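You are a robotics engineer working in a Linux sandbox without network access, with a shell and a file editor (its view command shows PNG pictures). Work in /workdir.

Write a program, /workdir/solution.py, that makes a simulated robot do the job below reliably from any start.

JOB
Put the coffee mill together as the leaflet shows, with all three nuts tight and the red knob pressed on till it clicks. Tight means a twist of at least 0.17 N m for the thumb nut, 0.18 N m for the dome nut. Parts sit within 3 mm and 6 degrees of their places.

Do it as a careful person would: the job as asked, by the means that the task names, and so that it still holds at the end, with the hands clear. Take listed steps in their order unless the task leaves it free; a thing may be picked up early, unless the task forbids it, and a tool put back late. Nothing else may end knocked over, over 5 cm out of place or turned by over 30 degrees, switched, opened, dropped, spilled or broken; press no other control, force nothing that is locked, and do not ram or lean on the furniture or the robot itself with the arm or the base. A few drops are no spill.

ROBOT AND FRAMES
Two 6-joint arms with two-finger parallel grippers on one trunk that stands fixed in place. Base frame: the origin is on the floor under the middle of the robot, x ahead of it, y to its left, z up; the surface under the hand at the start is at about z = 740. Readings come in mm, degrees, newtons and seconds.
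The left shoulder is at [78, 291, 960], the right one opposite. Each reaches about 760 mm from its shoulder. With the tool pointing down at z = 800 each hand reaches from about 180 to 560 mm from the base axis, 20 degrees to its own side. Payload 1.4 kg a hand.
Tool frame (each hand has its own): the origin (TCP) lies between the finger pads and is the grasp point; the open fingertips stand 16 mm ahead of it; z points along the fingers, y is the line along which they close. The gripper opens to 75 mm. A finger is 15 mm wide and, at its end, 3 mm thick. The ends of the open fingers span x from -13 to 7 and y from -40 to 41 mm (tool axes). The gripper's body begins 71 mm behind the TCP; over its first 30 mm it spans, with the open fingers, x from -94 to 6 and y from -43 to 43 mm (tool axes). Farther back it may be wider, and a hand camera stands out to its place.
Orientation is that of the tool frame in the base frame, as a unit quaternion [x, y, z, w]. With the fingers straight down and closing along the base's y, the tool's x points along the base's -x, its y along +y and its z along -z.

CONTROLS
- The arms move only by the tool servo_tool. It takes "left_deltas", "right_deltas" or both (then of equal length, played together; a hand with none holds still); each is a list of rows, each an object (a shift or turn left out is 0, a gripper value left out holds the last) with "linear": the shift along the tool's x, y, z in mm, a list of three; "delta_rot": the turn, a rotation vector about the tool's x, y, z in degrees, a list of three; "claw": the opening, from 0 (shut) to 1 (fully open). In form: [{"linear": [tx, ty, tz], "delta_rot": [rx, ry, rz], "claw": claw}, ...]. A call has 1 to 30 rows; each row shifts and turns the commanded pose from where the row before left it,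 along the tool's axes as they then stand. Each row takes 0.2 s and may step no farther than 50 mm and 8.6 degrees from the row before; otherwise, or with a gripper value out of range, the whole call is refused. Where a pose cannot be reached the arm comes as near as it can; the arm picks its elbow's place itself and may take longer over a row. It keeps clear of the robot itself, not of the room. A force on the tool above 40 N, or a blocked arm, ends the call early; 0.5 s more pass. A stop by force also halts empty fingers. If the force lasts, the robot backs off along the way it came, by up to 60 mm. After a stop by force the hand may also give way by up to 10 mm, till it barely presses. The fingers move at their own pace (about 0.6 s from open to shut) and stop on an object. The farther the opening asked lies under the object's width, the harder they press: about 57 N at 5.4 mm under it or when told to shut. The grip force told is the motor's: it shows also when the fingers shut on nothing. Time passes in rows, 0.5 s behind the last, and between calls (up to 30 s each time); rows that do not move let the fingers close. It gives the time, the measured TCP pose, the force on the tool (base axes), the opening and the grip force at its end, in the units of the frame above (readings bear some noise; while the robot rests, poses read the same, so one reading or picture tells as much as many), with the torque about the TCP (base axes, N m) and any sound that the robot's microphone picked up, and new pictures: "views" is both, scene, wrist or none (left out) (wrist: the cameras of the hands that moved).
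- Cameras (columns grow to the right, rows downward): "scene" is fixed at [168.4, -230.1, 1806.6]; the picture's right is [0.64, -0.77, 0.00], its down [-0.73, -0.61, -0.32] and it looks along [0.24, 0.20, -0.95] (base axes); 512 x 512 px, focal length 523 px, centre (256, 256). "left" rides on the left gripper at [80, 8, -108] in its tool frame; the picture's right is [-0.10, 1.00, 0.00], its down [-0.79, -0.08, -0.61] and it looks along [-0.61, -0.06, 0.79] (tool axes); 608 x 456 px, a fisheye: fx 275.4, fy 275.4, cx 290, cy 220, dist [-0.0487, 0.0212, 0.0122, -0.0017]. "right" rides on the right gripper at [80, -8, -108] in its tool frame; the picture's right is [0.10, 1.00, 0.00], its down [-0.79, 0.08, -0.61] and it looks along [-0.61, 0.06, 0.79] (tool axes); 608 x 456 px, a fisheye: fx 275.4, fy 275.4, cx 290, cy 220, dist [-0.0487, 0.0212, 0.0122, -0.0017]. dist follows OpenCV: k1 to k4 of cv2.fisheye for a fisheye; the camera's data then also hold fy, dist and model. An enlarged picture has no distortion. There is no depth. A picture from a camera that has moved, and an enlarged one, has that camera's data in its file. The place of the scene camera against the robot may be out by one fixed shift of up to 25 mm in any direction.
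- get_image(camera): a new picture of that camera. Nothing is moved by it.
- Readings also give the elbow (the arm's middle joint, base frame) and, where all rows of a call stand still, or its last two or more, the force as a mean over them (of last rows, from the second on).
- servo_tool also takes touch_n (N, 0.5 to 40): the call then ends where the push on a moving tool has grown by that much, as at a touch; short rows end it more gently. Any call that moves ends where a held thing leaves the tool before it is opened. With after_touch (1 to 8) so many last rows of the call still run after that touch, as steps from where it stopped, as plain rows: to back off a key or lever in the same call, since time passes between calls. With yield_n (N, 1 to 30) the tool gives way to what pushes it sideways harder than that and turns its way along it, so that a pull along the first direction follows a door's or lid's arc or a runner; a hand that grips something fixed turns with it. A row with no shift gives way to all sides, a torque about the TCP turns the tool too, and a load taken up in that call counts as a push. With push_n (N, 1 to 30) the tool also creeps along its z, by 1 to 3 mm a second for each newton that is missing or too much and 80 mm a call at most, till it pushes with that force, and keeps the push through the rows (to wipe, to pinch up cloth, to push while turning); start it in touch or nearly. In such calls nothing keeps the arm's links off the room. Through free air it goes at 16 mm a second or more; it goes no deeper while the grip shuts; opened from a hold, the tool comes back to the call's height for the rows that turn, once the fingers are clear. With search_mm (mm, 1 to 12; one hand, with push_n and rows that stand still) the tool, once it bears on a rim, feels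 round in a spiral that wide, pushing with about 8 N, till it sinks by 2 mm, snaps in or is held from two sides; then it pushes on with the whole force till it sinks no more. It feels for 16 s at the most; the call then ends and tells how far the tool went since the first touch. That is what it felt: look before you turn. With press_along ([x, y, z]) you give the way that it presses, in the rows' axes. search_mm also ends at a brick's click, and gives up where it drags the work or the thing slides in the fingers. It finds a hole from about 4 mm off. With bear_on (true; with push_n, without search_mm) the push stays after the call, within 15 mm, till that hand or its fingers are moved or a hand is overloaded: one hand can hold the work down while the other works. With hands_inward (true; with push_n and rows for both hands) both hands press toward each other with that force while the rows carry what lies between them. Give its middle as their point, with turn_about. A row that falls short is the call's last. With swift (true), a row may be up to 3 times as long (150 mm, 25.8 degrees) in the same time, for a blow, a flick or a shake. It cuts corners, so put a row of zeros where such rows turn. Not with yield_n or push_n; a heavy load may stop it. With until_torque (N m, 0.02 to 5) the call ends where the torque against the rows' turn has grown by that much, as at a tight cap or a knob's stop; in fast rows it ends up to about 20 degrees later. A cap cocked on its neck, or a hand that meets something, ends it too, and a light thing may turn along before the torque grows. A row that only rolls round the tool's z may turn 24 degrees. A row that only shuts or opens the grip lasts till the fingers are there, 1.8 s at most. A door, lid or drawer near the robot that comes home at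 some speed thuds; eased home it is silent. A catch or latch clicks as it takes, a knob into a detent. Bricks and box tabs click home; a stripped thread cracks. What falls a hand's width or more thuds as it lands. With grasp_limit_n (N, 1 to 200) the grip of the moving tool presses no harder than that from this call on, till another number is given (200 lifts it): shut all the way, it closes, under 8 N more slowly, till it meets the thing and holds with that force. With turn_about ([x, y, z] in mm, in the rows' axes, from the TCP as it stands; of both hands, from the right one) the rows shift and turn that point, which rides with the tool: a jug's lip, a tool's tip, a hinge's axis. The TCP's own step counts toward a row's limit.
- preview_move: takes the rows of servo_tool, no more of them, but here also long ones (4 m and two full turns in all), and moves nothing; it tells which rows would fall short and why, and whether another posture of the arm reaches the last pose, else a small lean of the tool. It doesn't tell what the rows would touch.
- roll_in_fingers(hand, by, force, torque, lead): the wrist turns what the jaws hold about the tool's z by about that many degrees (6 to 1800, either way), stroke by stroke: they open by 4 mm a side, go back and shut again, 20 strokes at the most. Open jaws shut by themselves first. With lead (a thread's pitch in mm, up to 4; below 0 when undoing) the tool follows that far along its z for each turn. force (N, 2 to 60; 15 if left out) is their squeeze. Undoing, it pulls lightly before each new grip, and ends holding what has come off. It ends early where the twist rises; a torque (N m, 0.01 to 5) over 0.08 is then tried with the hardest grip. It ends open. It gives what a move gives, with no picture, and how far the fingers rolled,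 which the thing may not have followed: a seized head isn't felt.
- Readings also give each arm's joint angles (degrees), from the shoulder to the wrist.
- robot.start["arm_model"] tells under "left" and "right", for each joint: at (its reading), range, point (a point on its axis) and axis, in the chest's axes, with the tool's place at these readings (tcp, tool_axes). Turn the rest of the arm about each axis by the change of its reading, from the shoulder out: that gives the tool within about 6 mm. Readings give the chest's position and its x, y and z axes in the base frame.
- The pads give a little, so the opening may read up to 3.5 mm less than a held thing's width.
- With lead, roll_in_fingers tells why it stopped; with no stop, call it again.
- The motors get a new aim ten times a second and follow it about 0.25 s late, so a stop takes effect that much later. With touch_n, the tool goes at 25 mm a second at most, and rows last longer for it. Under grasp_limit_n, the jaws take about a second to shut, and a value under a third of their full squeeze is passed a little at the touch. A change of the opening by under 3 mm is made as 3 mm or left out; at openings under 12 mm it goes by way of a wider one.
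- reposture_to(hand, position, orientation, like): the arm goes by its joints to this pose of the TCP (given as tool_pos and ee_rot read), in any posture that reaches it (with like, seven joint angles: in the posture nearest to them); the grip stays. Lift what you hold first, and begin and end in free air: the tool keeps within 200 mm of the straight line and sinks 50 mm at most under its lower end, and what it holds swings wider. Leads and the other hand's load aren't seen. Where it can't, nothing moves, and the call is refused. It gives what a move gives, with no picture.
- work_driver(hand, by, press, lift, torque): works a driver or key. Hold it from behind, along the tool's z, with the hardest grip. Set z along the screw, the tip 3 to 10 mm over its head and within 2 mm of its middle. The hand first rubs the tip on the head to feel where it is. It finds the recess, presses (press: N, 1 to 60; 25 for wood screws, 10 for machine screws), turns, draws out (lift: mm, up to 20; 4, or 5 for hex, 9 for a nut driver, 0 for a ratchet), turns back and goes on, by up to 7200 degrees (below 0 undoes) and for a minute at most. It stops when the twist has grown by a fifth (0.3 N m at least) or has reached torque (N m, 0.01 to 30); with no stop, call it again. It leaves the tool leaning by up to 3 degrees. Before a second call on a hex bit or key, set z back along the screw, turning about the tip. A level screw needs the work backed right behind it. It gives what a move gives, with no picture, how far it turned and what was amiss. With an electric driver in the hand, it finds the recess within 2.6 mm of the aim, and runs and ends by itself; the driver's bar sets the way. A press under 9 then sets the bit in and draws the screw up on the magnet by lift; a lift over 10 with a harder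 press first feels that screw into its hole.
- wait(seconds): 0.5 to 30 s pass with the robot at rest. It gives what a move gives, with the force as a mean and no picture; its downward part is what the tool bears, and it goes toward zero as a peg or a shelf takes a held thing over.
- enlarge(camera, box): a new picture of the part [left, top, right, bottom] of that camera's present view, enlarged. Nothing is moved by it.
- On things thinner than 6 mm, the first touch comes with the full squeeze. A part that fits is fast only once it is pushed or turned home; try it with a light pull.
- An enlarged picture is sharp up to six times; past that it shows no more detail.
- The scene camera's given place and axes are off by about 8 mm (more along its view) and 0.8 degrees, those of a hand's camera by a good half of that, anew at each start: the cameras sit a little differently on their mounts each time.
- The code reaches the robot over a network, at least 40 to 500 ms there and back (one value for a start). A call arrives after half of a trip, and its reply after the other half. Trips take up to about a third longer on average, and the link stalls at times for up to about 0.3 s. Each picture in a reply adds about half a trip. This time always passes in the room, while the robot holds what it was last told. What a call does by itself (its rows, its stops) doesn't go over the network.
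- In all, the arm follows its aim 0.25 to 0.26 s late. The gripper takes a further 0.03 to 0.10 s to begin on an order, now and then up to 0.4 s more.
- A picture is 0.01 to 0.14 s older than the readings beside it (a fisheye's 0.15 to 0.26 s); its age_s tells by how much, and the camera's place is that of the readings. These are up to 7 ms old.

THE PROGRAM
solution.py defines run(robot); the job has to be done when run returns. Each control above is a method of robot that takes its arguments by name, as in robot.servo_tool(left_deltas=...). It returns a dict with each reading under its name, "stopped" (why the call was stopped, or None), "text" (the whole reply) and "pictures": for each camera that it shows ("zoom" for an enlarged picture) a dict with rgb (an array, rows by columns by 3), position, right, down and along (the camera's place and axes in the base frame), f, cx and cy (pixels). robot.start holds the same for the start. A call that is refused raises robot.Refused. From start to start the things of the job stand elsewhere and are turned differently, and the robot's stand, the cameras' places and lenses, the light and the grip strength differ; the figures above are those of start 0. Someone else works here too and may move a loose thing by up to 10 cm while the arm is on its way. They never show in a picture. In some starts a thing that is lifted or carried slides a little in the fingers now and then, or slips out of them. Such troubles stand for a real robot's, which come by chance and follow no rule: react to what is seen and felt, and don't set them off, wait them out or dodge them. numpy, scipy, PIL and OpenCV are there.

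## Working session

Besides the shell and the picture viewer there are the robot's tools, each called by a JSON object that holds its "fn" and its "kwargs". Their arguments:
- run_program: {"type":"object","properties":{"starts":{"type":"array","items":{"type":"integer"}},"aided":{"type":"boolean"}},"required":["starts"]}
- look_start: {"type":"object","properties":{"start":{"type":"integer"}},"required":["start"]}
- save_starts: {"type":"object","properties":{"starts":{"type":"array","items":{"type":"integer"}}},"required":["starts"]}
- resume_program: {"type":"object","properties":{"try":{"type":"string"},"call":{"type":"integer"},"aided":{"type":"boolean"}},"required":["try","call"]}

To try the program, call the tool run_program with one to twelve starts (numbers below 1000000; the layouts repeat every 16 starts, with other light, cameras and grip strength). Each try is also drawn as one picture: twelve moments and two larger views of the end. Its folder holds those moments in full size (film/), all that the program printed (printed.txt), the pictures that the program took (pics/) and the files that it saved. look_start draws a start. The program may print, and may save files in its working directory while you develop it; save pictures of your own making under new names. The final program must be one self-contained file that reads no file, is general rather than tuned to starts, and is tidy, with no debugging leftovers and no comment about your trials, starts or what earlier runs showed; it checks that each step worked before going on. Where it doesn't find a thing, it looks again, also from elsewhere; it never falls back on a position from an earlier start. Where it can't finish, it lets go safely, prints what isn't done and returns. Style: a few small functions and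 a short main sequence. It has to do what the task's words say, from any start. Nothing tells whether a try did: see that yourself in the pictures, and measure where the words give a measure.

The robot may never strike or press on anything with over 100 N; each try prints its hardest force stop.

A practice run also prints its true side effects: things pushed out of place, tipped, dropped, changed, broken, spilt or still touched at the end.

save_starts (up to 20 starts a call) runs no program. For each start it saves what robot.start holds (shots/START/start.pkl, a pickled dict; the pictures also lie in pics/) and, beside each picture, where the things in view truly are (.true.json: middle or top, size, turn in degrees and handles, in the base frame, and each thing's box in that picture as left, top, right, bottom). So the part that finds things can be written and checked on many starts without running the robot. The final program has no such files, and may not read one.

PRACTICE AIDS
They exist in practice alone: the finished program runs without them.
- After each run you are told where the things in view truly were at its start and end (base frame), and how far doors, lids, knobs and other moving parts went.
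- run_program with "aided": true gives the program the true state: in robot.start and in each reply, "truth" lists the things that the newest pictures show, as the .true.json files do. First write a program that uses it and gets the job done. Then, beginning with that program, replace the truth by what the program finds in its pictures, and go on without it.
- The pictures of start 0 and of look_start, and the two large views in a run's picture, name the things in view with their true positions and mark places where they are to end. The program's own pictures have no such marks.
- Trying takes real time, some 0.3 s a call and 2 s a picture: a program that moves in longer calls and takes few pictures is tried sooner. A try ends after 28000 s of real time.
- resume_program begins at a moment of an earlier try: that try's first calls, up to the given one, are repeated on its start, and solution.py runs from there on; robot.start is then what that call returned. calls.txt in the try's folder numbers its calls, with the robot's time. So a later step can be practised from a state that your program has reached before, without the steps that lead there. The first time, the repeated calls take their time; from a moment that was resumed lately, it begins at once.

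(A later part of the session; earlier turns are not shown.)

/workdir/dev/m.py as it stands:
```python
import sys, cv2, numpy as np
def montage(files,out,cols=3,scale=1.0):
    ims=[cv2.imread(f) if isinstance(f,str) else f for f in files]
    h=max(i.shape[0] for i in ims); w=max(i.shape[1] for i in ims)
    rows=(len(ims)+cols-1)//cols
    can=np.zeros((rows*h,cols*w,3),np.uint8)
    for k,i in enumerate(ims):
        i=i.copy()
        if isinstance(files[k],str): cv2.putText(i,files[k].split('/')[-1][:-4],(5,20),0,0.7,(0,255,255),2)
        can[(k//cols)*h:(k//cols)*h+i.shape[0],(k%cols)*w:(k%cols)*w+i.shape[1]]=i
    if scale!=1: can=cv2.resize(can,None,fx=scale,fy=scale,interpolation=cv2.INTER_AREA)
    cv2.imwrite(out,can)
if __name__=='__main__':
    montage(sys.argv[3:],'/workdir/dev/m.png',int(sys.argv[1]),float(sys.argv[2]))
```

```bash
cd /workdir/dev; cat l.sh v.sh jj.sh; grep -n "checkpoint" ../runs/040_start53/log.txt | tail -3; W=190 ./l.sh 040_start53 900 1135
```

```text
#!/bin/bash
# l.sh RUN from to: compact log
awk -v a=$2 -v b=$3 '{ if (match($0,/^\[[0-9]+\]/)) n=substr($0,2,RLENGTH-2)+0; if (n>=a && n<=b) print }' /workdir/runs/$1/log.txt | grep -v -E "route|^  File|^    |Traceback|^$" | sed -E 's/\[ +/[/g; s/ +/ /g; s/ \]/]/g; s/\. / /g; s/\.\]/]/g; s/found //; s/moved /d/' | cut -c1-${W:-150}
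#!/bin/bash
# v.sh COLS SCALE [run dir] [names...]: montage of logged overlays
d=${3:-$(ls -d /workdir/runs/* | tail -1)}; [ -d "$d" ] || d=$(ls -d /workdir/runs/$3* | tail -1)
c=$1; s=$2; shift; shift; shift
if [ $# -gt 0 ]; then f=""; for n in "$@"; do f="$f $(ls $d/v/$n.jpg)"; done; else f=$(ls $d/v/*.jpg); fi
python /workdir/dev/m.py $c $s $f
#!/bin/bash
awk -v a=$2 -v b=$3 '$1>=a && $1<=b {printf "%d %d q", $1,$3; for(i=4;i<=9;i++) printf " %.1f",$i; printf " | o"; for(i=10;i<=15;i++) printf " %.1f",$i-$(i-6); printf " | F %.1f %.1f %.1f T %.2f w %.1f\n",$16,$17,$18,$21,$22}' /workdir/runs/$1/joints.txt
398:== checkpoint 9 732
425:== checkpoint 10 769
493:== checkpoint 11 893
[901] refit mill #253 0.81 d[2 1.1 -0.4 -0.4 -0.1 -0.5] at [347.4 -108.1 739.1] lean 1.4
[901] base crank #254 0.87 d[-0.8 0.7 1.1 0 -0 -0.2] at [348.4 -111.3 911.5] lean 1.4 [0.13 1.13 0.46 0.01 0.01 -0.2] 164.95942473140974
[907] forked 21.17 [36.08 29.01 79.02 67.36 20.48 65.22]
[919] refit mill #255 0.79 d[-1.3 0.1 -0.8 0.3 -0.2 0.6] at [347.9 -107 738.3] lean 1.1
[919] base crank #256 0.88 d[-1.4 -2.3 -0.2 0 -0 -1.5] at [348.9 -108.9 910.5] lean 1.1 [-1.27 -0.07 0.2 0.01 -0.02 -1.49] -2.186993861371753
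[919] crank -2.19 2.19
[919] carry knob right 42.0 36.2 [430 -382.5 740] 0.0
[923] locate knob #257 0.95 d[1.6 -0.1 3.7 0.1 0.1 0] at [427.8 -397.5 750.6] lean 78.3
[926] locate knob #258 0.96 d[1 -0.8 0.1 0 2.3 0.5] at [427.7 -397.9 749.8] lean 78.3
[929] shut knob 26.2 [0.03 -0.19 -0.4 -0.31 0.51 0.19]
[931] refit knob #259 0.95 d[0.1 -0 0.6 -0.2 0.3 -0] at [430.5 -400.3 772.7] lean 78.4
[934] refit knob #260 0.93 d[-0.1 -0 -0.2 -0.2 0.3 0] at [429.8 -382.3 762.8] lean 0.2
[940] locate knob #261 1.00 d[0.6 1.2 3.1 -0 0 -0] at [429.4 -383.7 743.1] lean 0.0
[940] fetch knob right 8.0
[944] locate knob #262 0.87 d[-1.2 -2.3 0.6 0.4 -0 -0.1] at [430.6 -381.5 743.7] lean 0.4
[948] locate knob #263 0.82 d[-0.5 0.2 -0.1 0.4 -0 0.2] at [431.1 -381.7 743.6] lean 0.8
[951] shut knob 26.2 [0.42 -0.23 0.41 -0.03 0.71 0.33]
[953] slipped knob #264 0.79 d[0.8 0.4 -0.8 0.5 -0.5 9.9] at [433.5 -383.5 765.1] lean 1.5
[953] refit knob #265 0.79 d[0.8 0.3 -0.7 0.5 -0.3 0] at [433.5 -383.3 765.2] lean 1.4
[955] refit mill #266 0.79 d[-0.8 1.6 -0.1 0.2 -0.3 -0.3] at [349.7 -106.6 738.2] lean 0.8
[955] base crank #267 0.91 d[0.9 0.3 0.1 -0 0 0] at [350.6 -108.5 910.5] lean 0.7 [-0.39 0.21 0.31 0.01 -0.01 0.03] -2.1612221002849927
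[955] refit knob #268 0.92 d[0.1 0.2 -0.3 0.1 0.6 0] at [344.2 -192.1 946.9] lean 1.7
[955] miss [1.03 -1.11 29.27 0.28 0.89 0.1]
[964] refit mill #269 0.86 d[-1.1 -1.4 2.1 0.1 -0.5 0.2] at [348.5 -106.2 740.3] lean 0.2
[964] base crank #270 0.87 d[1.9 0.6 -0.2 -0 0 0.2] at [349.3 -108.4 912.4] lean 0.3 [1.53 0.67 0.14 0 0.02 0.16] -2.0008868881145863
[964] refit knob #271 0.92 d[-0 0.3 -0.5 -0.3 -0.1 0] at [344.7 -190.7 937.6] lean 0.4
[964] miss [0.66 0.49 17.33 -0.39 -0.26 -6.63]
[969] refit mill #272 0.89 d[1 -0.4 -0.3 -0.1 -0.2 -0.1] at [348 -107.4 740] lean 0.2
[969] base crank #273 0.88 d[0.3 -0.2 -0.1 -0 0 -0.1] at [348.8 -109.4 912] lean 0.2 [1.81 0.47 0 0 0.02 -0.06] -2.0593151789584403
[969] refit knob #274 0.91 d[-0 0.1 -0.2 -0 -0.1 -0] at [343.7 -190.4 940] lean 0.2
[969] miss [-0.58 0.63 19.93 -0.04 -0.17 -7.98]
[970] lower 10.4 [2.81 1.58 16.33 0.88 -0.65 -0.02]
[971] lower 10.4 [2.08 1.27 16.98 0.79 -0.47 -0.11]
[972] lower 10.4 [1.93 1.7 16.84 0.95 -0.42 -0.09]
[973] lower 10.4 [1.36 1.31 16.99 0.86 -0.25 -0.08]
[979] refit mill #275 0.88 d[-0.1 0.4 0.4 0.2 -0.2 -0.1] at [348.6 -107.6 740.4] lean 0.2
[979] base crank #276 0.77 d[-1.4 -0.4 0 0 -0 -0.8] at [349.2 -107.6 912.4] lean 0.1 [0.45 0.58 -0.01 0.01 0.01 -0.78] -2.834992957167214
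[979] refit knob #277 0.91 d[-0 -0.1 0.2 -0.1 -0 -0] at [342.9 -191.4 940.5] lean 0.5
[979] miss [2.17 -0.4 19.71 -0.45 0.27 0.49]
[982] refit mill #278 0.86 d[-0 0.4 0.2 0.2 0 0.1] at [349.3 -107.5 740.5] lean 0.2
[982] base crank #279 0.76 d[-0.3 -0 0.2 0 0 0.1] at [349.2 -107.4 912.7] lean 0.3 [0.14 0.54 0.19 0.01 0.01 0.06] -2.775661697172657
[982] refit knob #280 0.93 d[-0 -0 -0.1 -0 0 -0] at [342.5 -189.1 939.5] lean 0.7
[982] miss [0.03 -0.03 18.44 -0.68 0.68 -2.64]
[983] lower 10.4 [1.2 0.12 15.88 0.74 -0.06 -0.24]
[984] lower 10.4 [1.23 0.52 15.83 0.81 -0.21 -0.14]
[985] lower 10.4 [1.15 0.43 15.81 0.81 -0.22 -0.02]
[986] lower 10.4 [1.1 0.09 15.81 0.84 -0.21 -0.09]
[991] refit mill #281 0.88 d[-0.4 -0 -0 -0.2 -0 -0.1] at [349 -107.1 740.5] lean 0.1
[991] base crank #282 0.77 d[0.1 -0.1 -0.2 0 -0 0.1] at [349.4 -107 912.5] lean 0.1 [0.29 0.42 0.01 0.01 0.01 0.06] -2.715409666486477
[991] refit knob #283 0.91 d[0 0.1 -0 -0.1 0 -0] at [342 -189.1 941.8] lean 0.2
[991] miss [0.04 -0.91 20.97 -0.12 -0.03 -1.11]
[993] refit mill #284 0.85 d[0.6 -0.8 -0.1 -0.1 -0 0.2] at [348 -107.7 740.4] lean 0.2
[993] base crank #285 0.80 d[0.9 -0.1 -0.1 0 0 0.1] at [348.7 -108.4 912.3] lean 0.2 [1.18 0.29 -0.13 0.01 0.02 0.06] -2.6596904817069253
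[993] refit knob #286 0.91 d[-0 0.1 -0.1 0.1 -0 -0] at [343.2 -188.5 941.8] lean 0.2
[993] miss [-1.15 1.35 21.12 0.32 -0.08 -1.64]
[996] refit mill #287 0.87 d[-0.2 0.5 -0.3 0.1 0 -0.2] at [348.6 -107.5 740.1] lean 0.2
[996] base crank #288 0.78 d[-0.9 0.3 0.1 -0 -0 0.1] at [349.3 -107.4 912.1] lean 0.1 [0.32 0.51 -0 0.01 0.01 0.07] -2.589550589883849
[996] refit knob #289 0.91 d[-0 -0.1 0.2 -0 0 -0] at [342.6 -190.2 940.6] lean 0.5
[996] miss [0.85 -0.69 20.1 -0.33 -0.17 0.19]
[997] lower 10.4 [0.84 0.22 16.8 0.74 -0.24 0.02]
[998] lower 10.4 [0.81 0.32 16.89 0.72 -0.24 0.03]
[999] lower 10.4 [0.89 0.46 16.59 0.76 -0.25 0.09]
[1000] lower 10.4 [0.97 0.37 16.53 0.74 -0.26 0.15]
Held up: the knob does not go in.
[1000] !! the knob does not go in <assemble mount_knob enter>
[1004] carry knob right 6.99 7.31 [350 -257.5 740] 0.0
[1006] refit knob #290 0.82 d[-0.1 -0.5 0.6 0.2 -0.1 -0] at [348.6 -256.6 764.9] lean 0.3
[1012] locate knob #291 0.81 d[0.3 -2.7 1.4 0.3 -0.1 -0] at [347.8 -259 741.4] lean 0.3
[1015] case case #292 0.94 d[0.3 -0.3 -0.6 -0.4 -0.1 -0.1] at [348 -107.9 739.4] lean 0.4
[1017] refit mill #293 0.87 d[2.1 -0.3 -0.3 0.3 0.1 0] at [348 -109.8 739.1] lean 0.1
[1017] base crank #294 0.90 d[0.1 -0.3 0.3 0 -0 -0.2] at [348.5 -110.3 911.4] lean 0.1 [0.41 0.31 0.32 0.02 0 -0.18] -2.7709501937954464
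[1017] crank -2.77 2.77
[1017] fetch knob right 8.0
[1022] locate knob #295 0.84 d[-1.8 2.5 1.4 0.2 -0.3 -0.9] at [349.4 -256.3 742.9] lean 0.6
[1026] locate knob #296 0.80 d[-0.2 -0.2 0.5 0.1 -0.4 -2.4] at [349.1 -256.3 743.4] lean 1.0
[1028] shut knob 26.0 [-0.53 0.86 0.32 -0.13 0.31 0.09]
[1030] refit knob #297 0.81 d[-0.1 0.4 -0.3 0.1 -0.5 -0] at [351.6 -255.9 764.1] lean 1.6
[1033] refit mill #298 0.85 d[-0.4 0.5 1.2 -0.2 -0.7 0] at [348.2 -110.2 740.3] lean 0.7
[1033] base crank #299 0.68 d[-0.6 0.9 -0.2 -0 -0 1.4] at [349.5 -108.2 912.4] lean 0.7 [-0.16 0.19 0.14 0 -0.01 1.39] -1.3805025235089496
[1033] refit knob #300 0.91 d[0.4 0.3 -0.7 0.3 0.3 0] at [341.7 -191.4 948.2] lean 0.6
[1033] miss [-3.66 -0.16 26.6 0.9 -0.26 -1.54]
[1037] refit mill #301 0.82 d[-0.8 0.2 0 -0.1 -0.1 0.3] at [348.3 -109.6 740.3] lean 0.9
[1037] base crank #302 0.64 d[0 -0.2 -0.1 -0 0 0] at [349.5 -107.3 912.3] lean 0.9 [-0.11 -0.06 0.04 -0 -0 0.02] -1.3617942854609182
[1037] refit knob #303 0.92 d[0.1 0 -0.1 0.3 0.1 0] at [344.7 -189.6 941.7] lean 0.7
[1037] miss [-1.01 -0.41 20.11 0.3 -0.05 -0.51]
[1039] refit mill #304 0.80 d[0 -0.3 -0.2 -0.1 -0 0] at [347.9 -109.6 740.1] lean 0.9
[1039] base crank #305 0.65 d[-0.2 -0.1 0.1 0 -0 -0.2] at [349.5 -107.1 912.2] lean 0.9 [-0.29 0 0.15 0 -0.01 -0.18] -1.5439356637402732
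[1039] refit knob #306 0.88 d[0 0 -0.1 -0 -0 0] at [345.9 -188.6 941.6] lean 0.4
[1039] miss [0.68 -0.42 20.04 0.28 -0.46 -0.76]
[1040] lower 10.4 [-0.6 -1.56 15.1 -0.35 -0.16 -0.17]
[1041] lower 10.4 [-0.2 -0.9 15.05 -0.36 -0.23 -0.05]
[1042] lower 10.4 [0.05 -0.81 15.23 -0.27 -0.48 0.21]
[1043] lower 10.4 [0.65 -0.06 15.18 -0.06 -0.61 0.23]
[1046] refit mill #307 0.82 d[-0.9 -0.2 0.3 -0 0.2 -0] at [347.6 -108.5 740.3] lean 0.8
[1046] base crank #308 0.64 d[0.4 0.1 -0.2 -0 0 0.3] at [349.2 -106.8 912.3] lean 0.8 [0.06 -0.07 0.01 -0 -0 0.28] -1.267870858068142
[1046] refit knob #309 0.91 d[0 0 -0.1 0 0.2 0] at [344.9 -188.2 941.8] lean 1.3
[1046] miss [-0.24 0.35 20.38 -0.23 0.46 -0.46]
[1047] lower 10.4 [-0.01 -0.18 15.32 -0.35 -0.56 0.02]
[1048] lower 10.4 [0.37 -0.24 15.38 -0.35 -0.68 0.08]
[1049] lower 10.4 [0.5 0.19 15.75 -0.23 -0.55 0.09]
[1050] lower 10.4 [0.69 1.43 15.65 0.21 -0.58 0.21]
[1054] refit mill #310 0.80 d[-0.8 -0.9 0.1 0 0 0.1] at [346.8 -107.6 740.4] lean 0.8
[1054] base crank #311 0.63 d[0.1 -0.1 -0.1 -0 0 -0.2] at [348.3 -106.2 912.3] lean 0.8 [0.21 0.01 -0.06 -0 0.01 -0.2] -1.4653898114140376
[1054] refit knob #312 0.90 d[-0.1 -0.1 0.1 -0.1 0.1 -0] at [345.3 -188.4 941.1] lean 1.0
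[1054] miss [0.61 -1 19.78 -0.1 0.21 1.52]
[1056] refit mill #313 0.79 d[0.1 0 -0.1 -0 0 0.1] at [346.7 -107.7 740.3] lean 0.8
[1056] base crank #314 0.65 d[0.1 0 -0.1 0 0 0.2] at [348.3 -106.4 912.1] lean 0.8 [0.33 -0.06 -0.14 -0 0.01 0.16] -1.3033685672031314
[1056] refit knob #315 0.90 d[-0 0 -0 -0.1 0.1 0] at [344.7 -187.5 941.2] lean 1.0
[1056] miss [0.15 0.42 20.02 -0.01 0.25 -0.12]
[1057] lower 10.4 [0.67 0.06 15.54 -0.12 -0.74 0.19]
[1058] lower 10.4 [0.68 0.14 15.73 -0.1 -0.38 0.2]
[1059] lower 10.4 [0.82 0.09 15.57 -0.11 -0.51 0.22]
[1060] lower 10.4 [0.98 0.14 15.63 -0.1 -0.63 0.15]
Held up: the knob does not go in.
[1060] !! the knob does not go in <assemble mount_knob enter>
[1064] carry knob right 6.97 7.63 [350 -257.5 740] 0.0
[1067] refit knob #316 0.81 d[-0.5 -0.3 0.8 -0.3 -0.1 -0] at [347.9 -258.1 765.6] lean 0.4
[1073] locate knob #317 0.82 d[0.8 1 1.6 0 -0.4 -0] at [351.1 -256.8 741.6] lean 0.4
[1076] case case #318 0.93 d[0.3 2.2 -0.2 -0.1 -0.1 -0.5] at [348.8 -108.2 739.8] lean 0.2
[1078] refit mill #319 0.86 d[-0.1 -2.4 -0.3 0 -0.2 0.2] at [346.5 -108.3 739.5] lean 0.4
[1078] base crank #320 0.75 d[-0.2 -0.5 0.2 0 -0 -1.4] at [347.3 -107.4 911.6] lean 0.4 [0.14 0.41 0.09 0.01 -0 -1.36] -2.6634519149813562
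[1078] crank -2.66 2.66
[1078] fetch knob right 8.0
[1082] locate knob #321 0.84 d[-0.2 2.2 1.4 0 -0.4 -0.2] at [351.5 -254.6 743.1] lean 0.7
[1085] locate knob #322 0.80 d[0.3 -1 0.3 0.2 -0.5 1.5] at [351.8 -255.6 743.4] lean 1.3
[1089] shut knob 26.2 [0.08 -0.08 0.67 0.57 0.4 -0.15]
[1091] refit knob #323 0.82 d[-0.1 -0.6 -0.1 0.2 -0.3 -0] at [353.6 -255.6 763.3] lean 1.6
[1093] refit mill #324 0.84 d[-0.9 3 0.5 0.2 0.4 -0.4] at [349.7 -107 739.9] lean 0.1
[1093] base crank #325 0.87 d[1.2 0.1 0.4 -0 -0 -0.1] at [350 -108.5 912.4] lean 0.1 [1.31 0.6 0.44 0 -0.01 -0.11] -2.768560496587566
[1093] refit knob #326 0.92 d[0.6 0.1 -0.9 0.1 0.1 0] at [341.5 -190.3 949.1] lean 0.2
[1093] miss [-1.45 -0.58 28.63 -0.26 0.15 0.12]
[1096] refit mill #327 0.87 d[-0.2 -0.2 0.1 0.1 -0.1 0.1] at [349.7 -106.9 740] lean 0.2
[1096] base crank #328 0.90 d[-0.1 0.2 0.1 -0 -0 0.1] at [349.7 -108.1 912.5] lean 0.2 [1.25 0.68 0.5 0 -0.01 0.12] -2.64849009436003
[1096] refit knob #329 0.94 d[0.1 0 -0.2 0.1 0.2 0] at [342.9 -190.3 940.9] lean 0.2
[1096] miss [-0 -0.47 20.18 0.08 0.34 -0.03]
[1097] lower 10.4 [-0.09 -0.58 10.16 0.07 0.13 -0.06]
[1098] lower 1 [-0.15 -0.99 2.08 -0.02 -0 -0.09]
[1102] refit mill #330 0.86 d[0.8 -0 -0.4 -0.2 -0.1 -0.1] at [349.4 -107.7 739.6] lean 0.1
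[1102] base crank #331 0.79 d[-1 -0.1 -0.3 0 0 0.2] at [349.9 -107.7 911.8] lean 0.1 [0.29 0.48 0.18 0.01 0 0.21] -2.44253896213139
[1102] mounted knob #332 0.94 d[-0.4 -0.1 -0.1 1.2 -0.3 0.2] at [342.7 -191 922.4] lean 1.1 [-0.33 -1.69 2.29 1.19 -0.28 -0.09]
[1106] refit mill #333 0.82 d[0.1 -0.5 -0.4 0.1 0.1 0] at [349.1 -107.7 739.3] lean 0.1
[1106] base crank #334 0.78 d[-0.2 0.2 0.2 0 0 -0.1] at [349.5 -107.8 911.7] lean 0.1 [0.11 0.74 0.4 0.01 0 -0.06] -2.5058851842993892
[1106] mounted knob #335 0.93 d[-0.5 -0.3 0.8 0.1 -0.1 0] at [341.6 -191.1 923] lean 1.4 [-0.78 -1.97 3.13 1.29 -0.39 -0.09]
[1109] refit mill #336 0.83 d[0.1 0.7 0.4 0.1 0.1 0.1] at [349.8 -107.7 739.6] lean 0.2
[1109] base crank #337 0.76 d[-0 -0.3 0.1 0 -0 -0.2] at [349.9 -108 912.1] lean 0.2 [0.09 0.54 0.47 0.02 0 -0.18] -2.6870765580475235
[1109] mounted knob #338 0.92 d[1 0.3 -1.5 -0.1 0.4 -0] at [342.7 -191.3 921.9] lean 1.3 [0.06 -1.62 1.66 1.23 0.02 -0.09]
[1114] press 6 [2.34 -3.19 0.51 -0.67 -0.16 -0.11] [0.8, -0.6, 5.9] 0
[1115] press 10 [1.49 -3.86 -0.04 -0.6 -0.19 -0.22] [-1.7, -1.9, 7.4] 0
[1116] press 14 [1.54 -3.8 -0.32 -0.59 -0.19 -0.24] [0.4, -0.8, 10.3] 0
[1117] press 18 [0.21 -4.18 -1.12 -0.83 0.15 -0.39] [0.7, -0.6, 15.6] 0
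[1118] SOUND snap
[1118] press 22 [0.06 -4.89 -1.6 -1.03 0.12 -0.33] [1.8, -1.3, 18.5] 1
[1121] refit mill #339 0.80 d[0.6 -2.6 -1 -0.1 -0.2 0.1] at [347.1 -108.4 738.7] lean 0.1
[1121] base crank #340 0.73 d[-0.1 -1 -0.1 -0 0 -1.4] at [347.3 -108.1 911] lean 0.2 [0.04 0.49 0.35 0.01 0 -1.39] -4.078552500112877
[1121] mounted knob #341 0.95 d[0.1 -2.5 -0.4 0.8 0.1 -0] at [337.5 -193.3 920.5] lean 2.0 [0.1 -3.83 1.17 2.07 0.09 -0.09]
Held up: the knob did not click home.
[1121] !! the knob did not click home <assemble mount_knob>
[1128] case case #342 0.94 d[-1.3 2 0.4 -0.1 0.1 -0.1] at [349.1 -107.1 740.4] lean 0.1
[1130] refit mill #343 0.80 d[0.7 -2.4 -1.2 0 -0.2 0.1] at [346.7 -108 739.2] lean 0.1
[1130] base crank #344 0.77 d[-0.1 -0.1 -0.1 -0 -0 -0] at [347.2 -107.7 911.5] lean 0.1 [-0.04 0.35 0.29 0.01 -0 -0.01] -4.0874761673190125
[1130] mounted knob #345 0.95 d[0.4 0.3 -0.8 -0 0.2 -0] at [337.8 -192.7 920.2] lean 2.0 [0.46 -3.54 0.41 2.03 0.26 -0.09]
Held up: the knob did not click home.
[1130] !! the knob did not click home <assemble mount_knob>
```

```bash
cd /workdir/dev; ./v.sh 3 1 040_start53 273 279 308 328 344 345
```

```text
(no output)
```

View /workdir/dev/m.png

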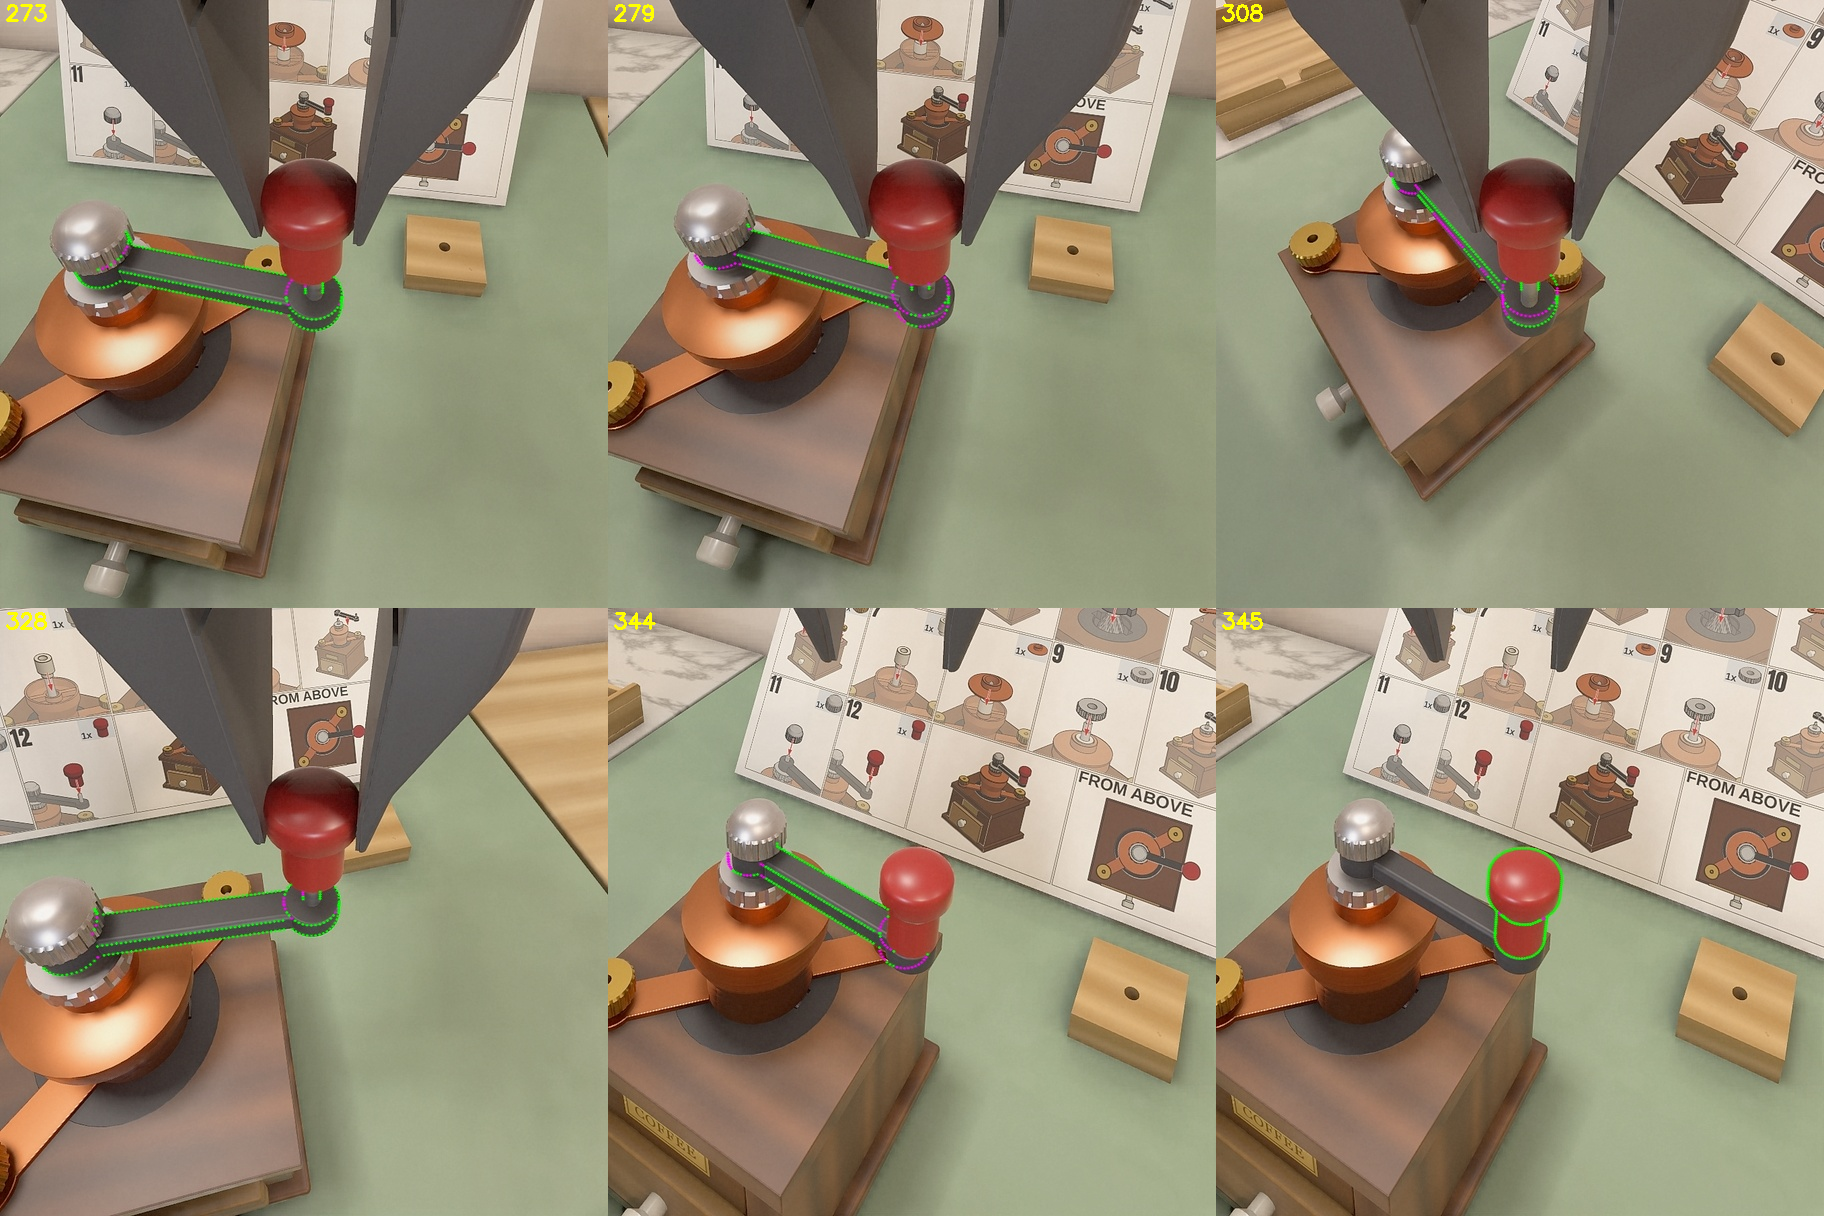

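```bash
cd /workdir/dev; W=170 ./l.sh 040_start54 500 760 | grep -v "refit mill" | cut -c1-170 | head -90
```

```text
[502] nut thumb nut #106 0.85 d[-0 -0.6 -1.5 0 0 0] at [285.3 39.5 842.5] lean 0.7 [-0.01 -0.59 0.36 0.01 0.02 0]
[503] stroke 0.0 23.6 [-1.82 -1.91 -2.33 0.07 0.25 -0.61]
[506] stroke 0.06 23.6 [0.3 -1.53 -1.2 0.01 -0.21 -0.62]
[509] stroke 0.18 23.6 [0.79 -1.36 -1.58 0.26 -0.26 -1.66]
[512] stroke 0.08 23.6 [2.46 -1.37 -1.65 0.31 -0.73 -0.97]
[516] nut thumb nut #108 0.80 d[-0 -0.4 -0.6 0 0 0] at [285.8 40 841.9] lean 0.8 [-0.03 -0.35 -0.2 0.01 0.01 0]
[517] stroke 0.1 23.6 [2.54 -0.88 -1.62 0.53 -0.51 -1.13]
[520] stroke 0.09 23.9 [2.75 -1.36 -1.74 0.47 -0.88 -1.02]
[523] stroke 0.07 23.9 [2.74 -1.08 -0.92 0.58 -0.86 -1.15]
[526] stroke 0.14 23.9 [2.23 -0.96 -0.88 0.33 -0.65 -1.48]
[530] nut thumb nut #110 0.79 d[-0.1 -0.5 -0.1 0 0 0] at [285.6 39.3 842.2] lean 0.9 [-0.07 -0.49 -0.1 0 0.01 0]
[531] stroke 0.18 23.9 [1.51 -1.67 -1.1 0.05 -0.63 -1.82]
[535] nut thumb nut #112 0.80 d[-0.1 -0.4 -0.1 0 0 0] at [285.6 39.4 842] lean 0.8 [-0.06 -0.42 -0.14 0.01 0.01 0]
[539] firm 0.21 23.6 [-0.57 0.47 -0.41 0.58 -0.02 -1.41]
[540] firm 0.44 23.2 [0.37 1.27 -0.64 1.15 -0.04 -3.68]
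[544] nut thumb nut #114 0.82 d[0.2 0.3 0.6 -0 0 -0] at [286.7 41.6 842.7] lean 0.8 [0.17 0.27 0.59 -0.01 0.03 -0]
== checkpoint 5 545
== done thumb nut clock 1368.8
[547] mounted hopper #116 0.85 d[0.3 0.3 1 0.1 -0.1 0.3] at [321.3 98.5 839.6] lean 0.8 [-0.16 0.44 1 0.13 -0.14 0.55]
[547] fetch thumb nut left 0.0
[551] locate thumb nut #117 0.79 d[1.6 2.6 0.1 -0 -0.2 0] at [460.8 -41.2 740.3] lean 0.3
[558] locate thumb nut #118 0.78 d[-2.6 -0.1 -1.3 0.1 -0.3 0.9] at [458.2 -41.3 739] lean 0.6
[561] shut thumb nut 23.2 [0.1 0.34 -0.77 0.34 -0.55 -0.03]
[563] slipped thumb nut #119 0.56 d[-2.5 -1.7 -2.4 -0.5 3.7 -10.1] at [454.3 -42.2 754.6] lean 3.4
[563] refit thumb nut #120 0.73 d[0.3 -0.6 1.1 1 0.4 -0] at [457.4 -41 758] lean 1.3
[566] refit thumb nut #122 0.88 d[-0.4 -0.2 -0.7 0.4 -0.6 0] at [356.6 156.4 862.2] lean 0.1
[566] miss [-0.83 -1.8 20.84 -0.1 -0.43 0.42]
[568] ends [45 -40]
[572] refit thumb nut #125 0.88 d[-0.2 -0 -0.1 0 0.3 0] at [355.4 155.1 854.1] lean 1.0
[572] miss [0.02 -0.73 10.88 -1.09 0.85 0.48]
[577] refit thumb nut #127 0.90 d[-0.1 0 -0 -0 0 -0] at [356.2 154.8 856.3] lean 0.7
[577] miss [0.1 -0.41 12.54 -0.87 0.97 0.04]
[578] lower 3.5 [1.51 0.94 7.75 0.08 -0.22 -0.32]
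[579] lower 3.5 [1.46 0.85 7.36 0.45 -0.13 -0.28]
[580] lower 3.5 [1.23 1.03 7.67 0.33 -0.1 -0.15]
[581] lower 3.5 [0.6 1.13 7.31 0.52 0.03 -0.24]
[582] started [1.03 -2.51 6.99 0.12 -0.38 -84.73]
[586] nut thumb nut #129 0.31 d[0.1 -0.2 -5.1 0 0 0] at [356.4 154.9 845.1] lean 0.6 [0.05 -0.15 1.93 0.01 0 0]
[587] stroke 0.01 21.3 [1.25 -0.38 -1.09 -0 0.09 -0.22]
[590] stroke 0.02 21.3 [0.84 0.02 -0.77 0.12 -0.03 -0.22]
[593] stroke 0.04 21.3 [-0.35 -0.64 -1.59 0.01 -0.15 -0.22]
[596] stroke -0.01 21.3 [0.56 -0.58 -0.35 0.11 0.08 -0.1]
[600] nut thumb nut #131 0.32 d[-0 -0 -6 0 -0 0] at [356.6 155 844.2] lean 0.6 [-0.01 -0.05 1.01 0 -0 0]
[601] stroke -0.02 21.3 [-0.31 0.02 -0.53 0.1 -0.02 -0.18]
[604] stroke 0.03 21.3 [0.8 -0.49 -1.42 0.09 0.09 0.05]
[607] stroke 0.0 21.3 [0.08 -0.37 -0.53 0.1 -0.14 -0.06]
[610] stroke -0.02 21.3 [0.66 0.69 -2.1 -0.03 -0.01 -0.18]
[614] nut thumb nut #133 0.33 d[0 -0 -4.3 -0 -0 0] at [356.3 154.6 845.4] lean 0.6 [0 -0.01 1.9 -0 -0 0]
[615] stroke 0.0 21.3 [0.26 -1.26 -0.57 0.11 -0.03 -0.22]
[618] stroke 0.01 21.3 [0.8 -1.61 -0.33 0.17 -0 -0.23]
[621] stroke 0.02 21.3 [1.25 -0.99 -0.04 0.22 -0.02 -0.11]
[624] stroke -0.01 21.3 [0.94 -0.5 -0.22 0.22 -0.02 -0.11]
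[628] nut thumb nut #135 0.31 d[0 -0 -3.7 -0 -0 0] at [356.3 155.1 844.9] lean 0.5 [0.02 -0.02 1.82 -0 -0 0]
[629] stroke 0.02 21.3 [0.82 -1.14 -0.82 -0.02 0.1 -0.29]
[632] stroke -0.02 21.3 [-0.91 0.45 -1.5 -0.02 -0.02 -0.17]
[635] stroke 0.05 21.3 [0.41 -0.16 -0.57 0.22 -0.01 -0.29]
[638] stroke 0.01 21.3 [0.69 0.13 -0.36 0.21 -0.01 -0.18]
[642] nut thumb nut #137 0.29 d[0 0 -2.1 -0 0 -0] at [356.1 154.6 845.7] lean 0.5 [0.03 0.03 2.61 -0 0 -0]
Held up: the thumb nut is not on its thread.
[642] !! the thumb nut is not on its thread <assemble screw_thumb_nut finish run_down see_nut>
[650] case case #138 0.87 d[-2.5 -4.7 -0.6 -0.7 -0.1 0.6] at [322.4 101.5 739.4] lean 0.7
[652] mounted thumb nut #140 0.52 d[-1.1 -2.8 -2.2 0.3 0.2 0] at [354.1 158.4 846] lean 0.8 [-1.1 -2.72 2.55 0.28 0.2 0]
[654] mounted thumb nut #142 0.38 d[-0.7 -2.4 -5.5 0 0.1 -0] at [353.8 156.8 842.7] lean 0.6 [-0.75 -2.38 -0.78 0.01 0.1 -0]
[678] inspected bush #143 0.79 d[-0 0 0 0 0 0] at [548.9 174.5 740.8] lean 0.2 [552.5 172.5 740]
[678] bush 0.79 [548.94 174.49 754.27] 0.21
[745] mounted thumb nut #145 0.47 d[-0.7 -2.5 -4.2 -0 0.5 0] at [355.9 160.3 844] lean 1.3 [-0.71 -2.48 0.53 -0.03 0.48 0]
[747] mounted hopper #147 0.82 d[-0.2 -0 0.4 -0.2 -0.2 -0.1] at [322.2 100 840.3] lean 0.7 [-0.27 0.32 0.4 -0.19 -0.15 0.41]
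[752] mounted thumb nut #149 0.48 d[2.9 -0.9 0.9 0.4 -0.1 0] at [353.5 151.8 845.1] lean 0.9 [2.88 -0.82 1.4 0.36 -0.13 0]
Held up: the thumb nut is not on the mill.
[752] !! the thumb nut is not on the mill <assemble screw_thumb_nut __init__ approach locate see>
[760] case case #150 0.90 d[-1.7 -4.4 -0.1 -0.9 -0.1 0.5] at [321 100.2 739.9] lean 0.9
```

```bash
cd /workdir/dev; W=150 ./l.sh 040_start60 660 800 | grep -v -E "locate" | head -75; ./jj.sh 040_start60 715 741
```

```text
[664] refit mill #155 0.92 d[1.3 1.6 0.5 -0.1 -0.1 0.3] at [304.2 34.1 741.2] lean 0.5
[664] base spindle #156 0.89 d[-0 -0.1 -0 0.1 -0 -0.5] at [303.5 34.1 820.2] lean 0.1
[664] refit bush #157 0.88 d[-0 -0 0 -0.1 0.1 0] at [304.8 32.7 934.9] lean 0.2
[664] miss [-0.98 -1.46 60.19 -0.21 0.14 -0.9]
[669] refit mill #158 0.93 d[0.5 0.4 -0 0.1 -0.1 0] at [303.7 34.7 741.2] lean 0.4
[669] base spindle #159 0.88 d[-0 -0.1 -0 0.1 -0 -1.2] at [303.1 34.6 820.2] lean 0.3
[669] refit bush #160 0.89 d[-0 0 0 0 0 -0] at [303.3 33.6 934.8] lean 0.4
[669] miss [-0.32 -0.06 60.15 0.17 -0.03 0.22]
[670] lower 51.5 [0.27 -0.24 50.27 0.13 -0.14 -0.14]
[671] lower 36.26 [-0.95 -0.6 36.59 -0 0.09 -0.32]
[672] lower 22.59 [-0.82 -0.85 23.42 -0.06 -0.03 -0.28]
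[673] lower 12 [-0.72 -0.79 14.05 -0.09 -0.12 -0.26]
[677] refit mill #161 0.89 d[-0.2 -0.4 -0.3 0 0 0] at [304.1 34.5 740.9] lean 0.4
[677] refit bush #162 0.86 d[0.1 -0 -0.1 0.2 0.1 -0] at [303 34.6 885.4] lean 0.3
[677] miss [-0.3 0.41 11.02 0.32 0.26 0.39]
[678] lower 1.5 [0.04 -0.23 1.4 0.14 0.03 -0.14]
[679] lower 12 [-1.07 0.26 9.41 0.26 0.41 -0.03]
[680] lower -2 [-0.47 -0.26 -0.16 0.03 0.03 -0.21]
[684] refit mill #163 0.92 d[-1 0.5 -0.8 0 0.2 -0.2] at [303.5 33.2 740] lean 0.5
[684] mounted bush #164 0.93 d[-0.3 -0.5 2.3 1.1 -0.6 -0] at [303.5 33.5 875.7] lean 0.9 [-0.6 -0.53 2.15 1.16 -0.59 -0.21]
== checkpoint 7 684
== done bush clock None
[684] fetch lid left 24.0
[703] shut lid 28.1 [0.18 -0.1 0.01 0.55 -0.6 -0.18]
[705] refit lid #167 0.90 d[-0 0.1 -1.5 0 0.1 0] at [640.3 250.4 759.4] lean 0.4
[708] refit mill #168 0.89 d[1.8 0.6 -0.3 0.2 -0.4 0.1] at [302.8 35.6 739.7] lean 0.2
[708] base spindle #169 0.54 d[0.1 0 -0 -0 0.1 0] at [302.4 35.2 818.7] lean 0.5
[708] refit lid #170 0.92 d[0.2 -0 -0.2 -0 -0.1 0] at [302.7 34.4 941.9] lean 0.7
[708] miss [-0.24 -0.27 55.28 -0.51 0.09 -0.26]
[714] refit mill #171 0.89 d[-0.5 0.5 -0.5 0.1 -0 -0] at [302.2 35.1 739.2] lean 0.2
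[714] base spindle #172 0.88 d[0.2 0.1 -0.1 -0.1 0.2 -1.9] at [301.9 34.8 818.1] lean 0.3
[714] refit lid #173 0.92 d[-0.1 0 0.1 0 0 0] at [302.8 34.8 904.1] lean 0.8
[714] miss [0.05 0.61 17.98 -0.52 0.26 3.5]
[715] lower 7 [4.09 1.04 14.65 0.06 -0.7 0.23]
[716] lower 7 [4.6 1.22 14.33 0.14 -0.81 0.08]
[717] lower 7 [3.43 1.08 13.7 0.1 -0.57 0.15]
[718] lower 7 [3.2 1.19 13.92 0.24 -1.14 -0.02]
[724] refit mill #174 0.89 d[-0.1 -0.1 -0 -0 0 0] at [302.3 35 739.2] lean 0.2
[724] base spindle #175 0.88 d[0 0.1 -0 -0.1 0 -1.7] at [302 34.7 818.1] lean 0.2
[724] refit lid #176 0.91 d[0 0 -0 0.2 1.7 0] at [301.9 34.5 903.8] lean 2.5
[724] miss [-0.26 -0.32 17.71 -0.21 2.23 2]
[725] lower 7 [2.84 -1.15 13.95 0.28 -0.98 -0.12]
[726] lower 7 [5.91 -1.22 15.01 0.12 -0.99 -0.2]
[727] lower 7 [6.06 -0.38 14.24 0.14 -1.07 -0.07]
[728] lower 7 [6.57 0.22 14.07 0.18 -1.65 -0.09]
[732] refit mill #177 0.89 d[-0.7 0.2 -0 -0 0 -0.1] at [302 34.3 739.2] lean 0.1
[732] base spindle #178 0.87 d[0.1 0 -0 -0 0.1 -0.4] at [301.7 34 818.1] lean 0.2
[732] refit lid #179 0.93 d[-0.1 0 0.1 0.1 0.8 0] at [302.5 35 902.6] lean 1.4
[732] miss [-0.62 1.03 16.52 0.59 1.25 -0.54]
[737] refit mill #180 0.88 d[0.4 -0.3 0 -0 -0 0] at [302.4 34.6 739.2] lean 0.2
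[737] base spindle #181 0.85 d[0.1 0 -0 -0 0.1 1] at [302.1 34.3 818.1] lean 0.1
[737] refit lid #182 0.94 d[-0.1 0 0 0 0.1 0] at [301.6 34.4 902.4] lean 0.8
[737] miss [-0.44 -0.51 16.33 0.42 0.67 -2.25]
[738] lower 7 [6.33 -0.39 13.99 0.01 -1.22 -0.2]
[739] lower 7 [4.68 -0.42 14.48 0.06 -1.12 -0.16]
[740] lower 7 [5.58 0.22 15.25 0.13 -1.17 0.2]
[741] lower 7 [6.48 0.56 14.31 0.31 -1.7 0]
Held up: the lid does not go in.
[741] !! the lid does not go in <assemble mount enter>
[745] carry lid left 23.7 26.88 [312.5 202.5 739.8] 0.0
[748] refit lid #183 0.93 d[-0.1 -0 0.1 0 1.1 0] at [310.7 202 763.1] lean 1.5
[757] case case #185 0.96 d[1.9 -0.4 0.3 -0.4 0.1 0.1] at [303.4 36.4 740.3] lean 0.5
[757] fetch lid left 0.0
[766] shut lid 28.1 [-1.26 -0.26 -1 0.14 0.11 0.02]
[768] refit lid #188 0.86 d[0.4 -0 -0.1 -0.2 -0.1 0] at [323.5 199.6 764.5] lean 1.4
[771] refit mill #189 0.91 d[-2.8 1.1 1 0.5 -0.1 -0.1] at [301.5 33.9 741.3] lean 0.1
[771] base spindle #190 0.00 d[0 -0 -0 0 0 -0] at [301.4 33.6 820.2] lean 0.3
[771] refit lid #191 0.91 d[0.1 0 -0.2 0.1 0.1 0] at [307.3 35.4 943] lean 0.7
[771] miss [5.44 -0.22 54.86 -0.52 -0.88 0.52]
[776] refit mill #192 0.91 d[-0.3 -0.4 0.1 0 -0 0] at [301.8 33.6 741.4] lean 0.1
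[776] base spindle #193 0.86 d[-0.2 0 -0 -0 -0.2 0.5] at [301.8 33.3 820.2] lean 0.3
[776] refit lid #194 0.90 d[-0.1 0 0.2 -0.1 0.1 -0] at [301.8 33.7 905.5] lean 0.4
[776] miss [-0.1 0.7 17.2 0 0.17 -0.54]
[777] lower 7 [1.83 -3.26 13.4 -0.87 -0.29 -0.22]
[778] lower 7 [2.02 -3.07 13.55 -0.84 -0.38 0.03]
715 1 q -45.2 8.7 108.5 35.6 -5.7 -10.8 | o 0.0 0.2 0.7 -0.9 -0.0 -0.1 | F 1.0 -2.8 4.8 T -0.03 w 28.1
716 1 q -45.1 8.6 108.6 35.4 -5.7 -10.9 | o -0.1 0.3 0.7 -0.7 -0.0 0.1 | F 0.7 -1.5 5.0 T -0.02 w 28.1
717 1 q -45.2 8.5 108.7 35.6 -5.6 -10.7 | o -0.0 0.3 0.6 -0.9 -0.1 -0.1 | F 1.9 -1.7 4.5 T 0.06 w 28.1
718 1 q -45.3 8.0 109.5 34.8 -5.7 -11.0 | o 0.1 0.9 -0.2 -0.0 -0.0 0.2 | F -2.5 2.0 1.7 T -0.02 w 28.1
719 1 q -45.3 8.9 107.6 37.4 -5.7 -10.7 | o 0.1 -0.6 -0.2 -0.2 -0.1 -0.2 | F 0.5 0.5 -1.8 T 0.00 w 28.1
720 1 q -45.2 8.9 107.6 37.9 -5.7 -10.1 | o 0.0 0.1 -0.7 -0.3 -0.1 0.1 | F -1.5 2.2 -0.9 T -0.03 w 28.1
721 1 q -45.1 8.9 107.5 37.9 -5.8 -10.1 | o -0.1 -0.2 -0.6 -0.3 -0.0 0.0 | F -0.3 -0.1 -0.9 T 0.00 w 28.1
722 1 q -45.1 8.8 107.5 37.8 -5.7 -10.5 | o 0.1 -0.1 -0.7 -0.2 -0.2 -0.0 | F 0.0 -0.6 -1.4 T 0.00 w 28.1
723 1 q -45.1 8.5 107.5 37.8 -5.9 -10.5 | o -0.0 0.0 -0.7 -0.1 0.1 0.1 | F -0.2 1.2 -0.5 T 0.00 w 28.1
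725 1 q -45.0 6.5 111.5 32.7 -6.8 -12.4 | o 0.2 0.8 -0.2 -0.4 -0.2 -0.1 | F -3.1 2.8 0.7 T 0.01 w 28.1
726 1 q -45.0 7.3 110.6 33.1 -7.0 -12.4 | o 0.2 0.1 0.8 -0.7 -0.0 -0.1 | F 3.0 -4.1 4.7 T 0.05 w 28.1
727 1 q -44.9 7.2 110.8 32.7 -7.0 -12.4 | o 0.1 0.2 0.6 -0.4 -0.0 -0.1 | F 1.1 -1.4 4.1 T 0.04 w 28.1
728 1 q -44.7 6.8 111.4 31.9 -7.1 -12.5 | o -0.1 0.6 -0.1 0.4 0.1 0.0 | F -1.7 0.8 1.7 T 0.04 w 28.1
729 1 q -44.8 6.7 110.0 34.8 -6.9 -12.5 | o 0.1 0.0 -0.6 -0.0 -0.1 0.0 | F -2.4 3.6 -1.8 T -0.02 w 28.1
730 1 q -44.8 8.0 110.1 35.0 -6.9 -13.3 | o 0.0 -1.0 -0.8 -0.1 -0.1 -0.1 | F 0.0 -0.2 -1.9 T 0.02 w 28.1
731 1 q -44.8 7.0 110.0 35.2 -6.8 -13.6 | o 0.1 -0.3 -0.5 -0.3 -0.2 0.2 | F 0.0 0.6 -1.3 T -0.04 w 28.1
733 1 q -44.8 6.4 110.9 33.5 -7.4 -12.7 | o 0.1 -0.4 -0.3 -0.1 -0.2 -0.2 | F 0.2 -1.2 -0.2 T 0.06 w 28.1
734 1 q -44.7 6.5 110.8 34.4 -7.5 -13.7 | o 0.0 -0.2 -0.7 -0.5 0.0 -0.1 | F -2.7 2.2 -2.0 T 0.04 w 28.1
735 1 q -44.7 6.5 110.7 34.0 -7.6 -14.1 | o 0.0 -0.2 -0.6 -0.1 0.0 0.2 | F -1.3 1.5 -1.1 T 0.01 w 28.1
736 1 q -44.7 6.4 110.9 34.2 -7.5 -14.1 | o 0.1 -0.0 -0.9 -0.1 -0.2 0.0 | F -1.2 1.4 -1.9 T 0.01 w 28.1
738 1 q -44.8 6.3 112.2 31.0 -7.1 -11.8 | o 0.1 0.1 0.4 -0.2 0.0 -0.0 | F 0.7 -0.8 1.6 T -0.03 w 28.1
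739 1 q -44.8 6.0 112.4 31.2 -7.0 -11.8 | o 0.1 0.4 0.2 -0.4 -0.1 0.0 | F 0.8 0.3 4.1 T 0.04 w 28.1
740 1 q -44.9 6.2 112.1 31.3 -6.8 -11.5 | o 0.2 0.1 0.5 -0.5 -0.3 -0.3 | F 0.9 -0.3 3.8 T 0.06 w 28.1
741 1 q -44.9 5.9 112.8 30.3 -6.8 -11.9 | o 0.1 0.5 -0.1 0.5 -0.3 0.0 | F -1.0 1.5 0.5 T 0.01 w 28.1
```

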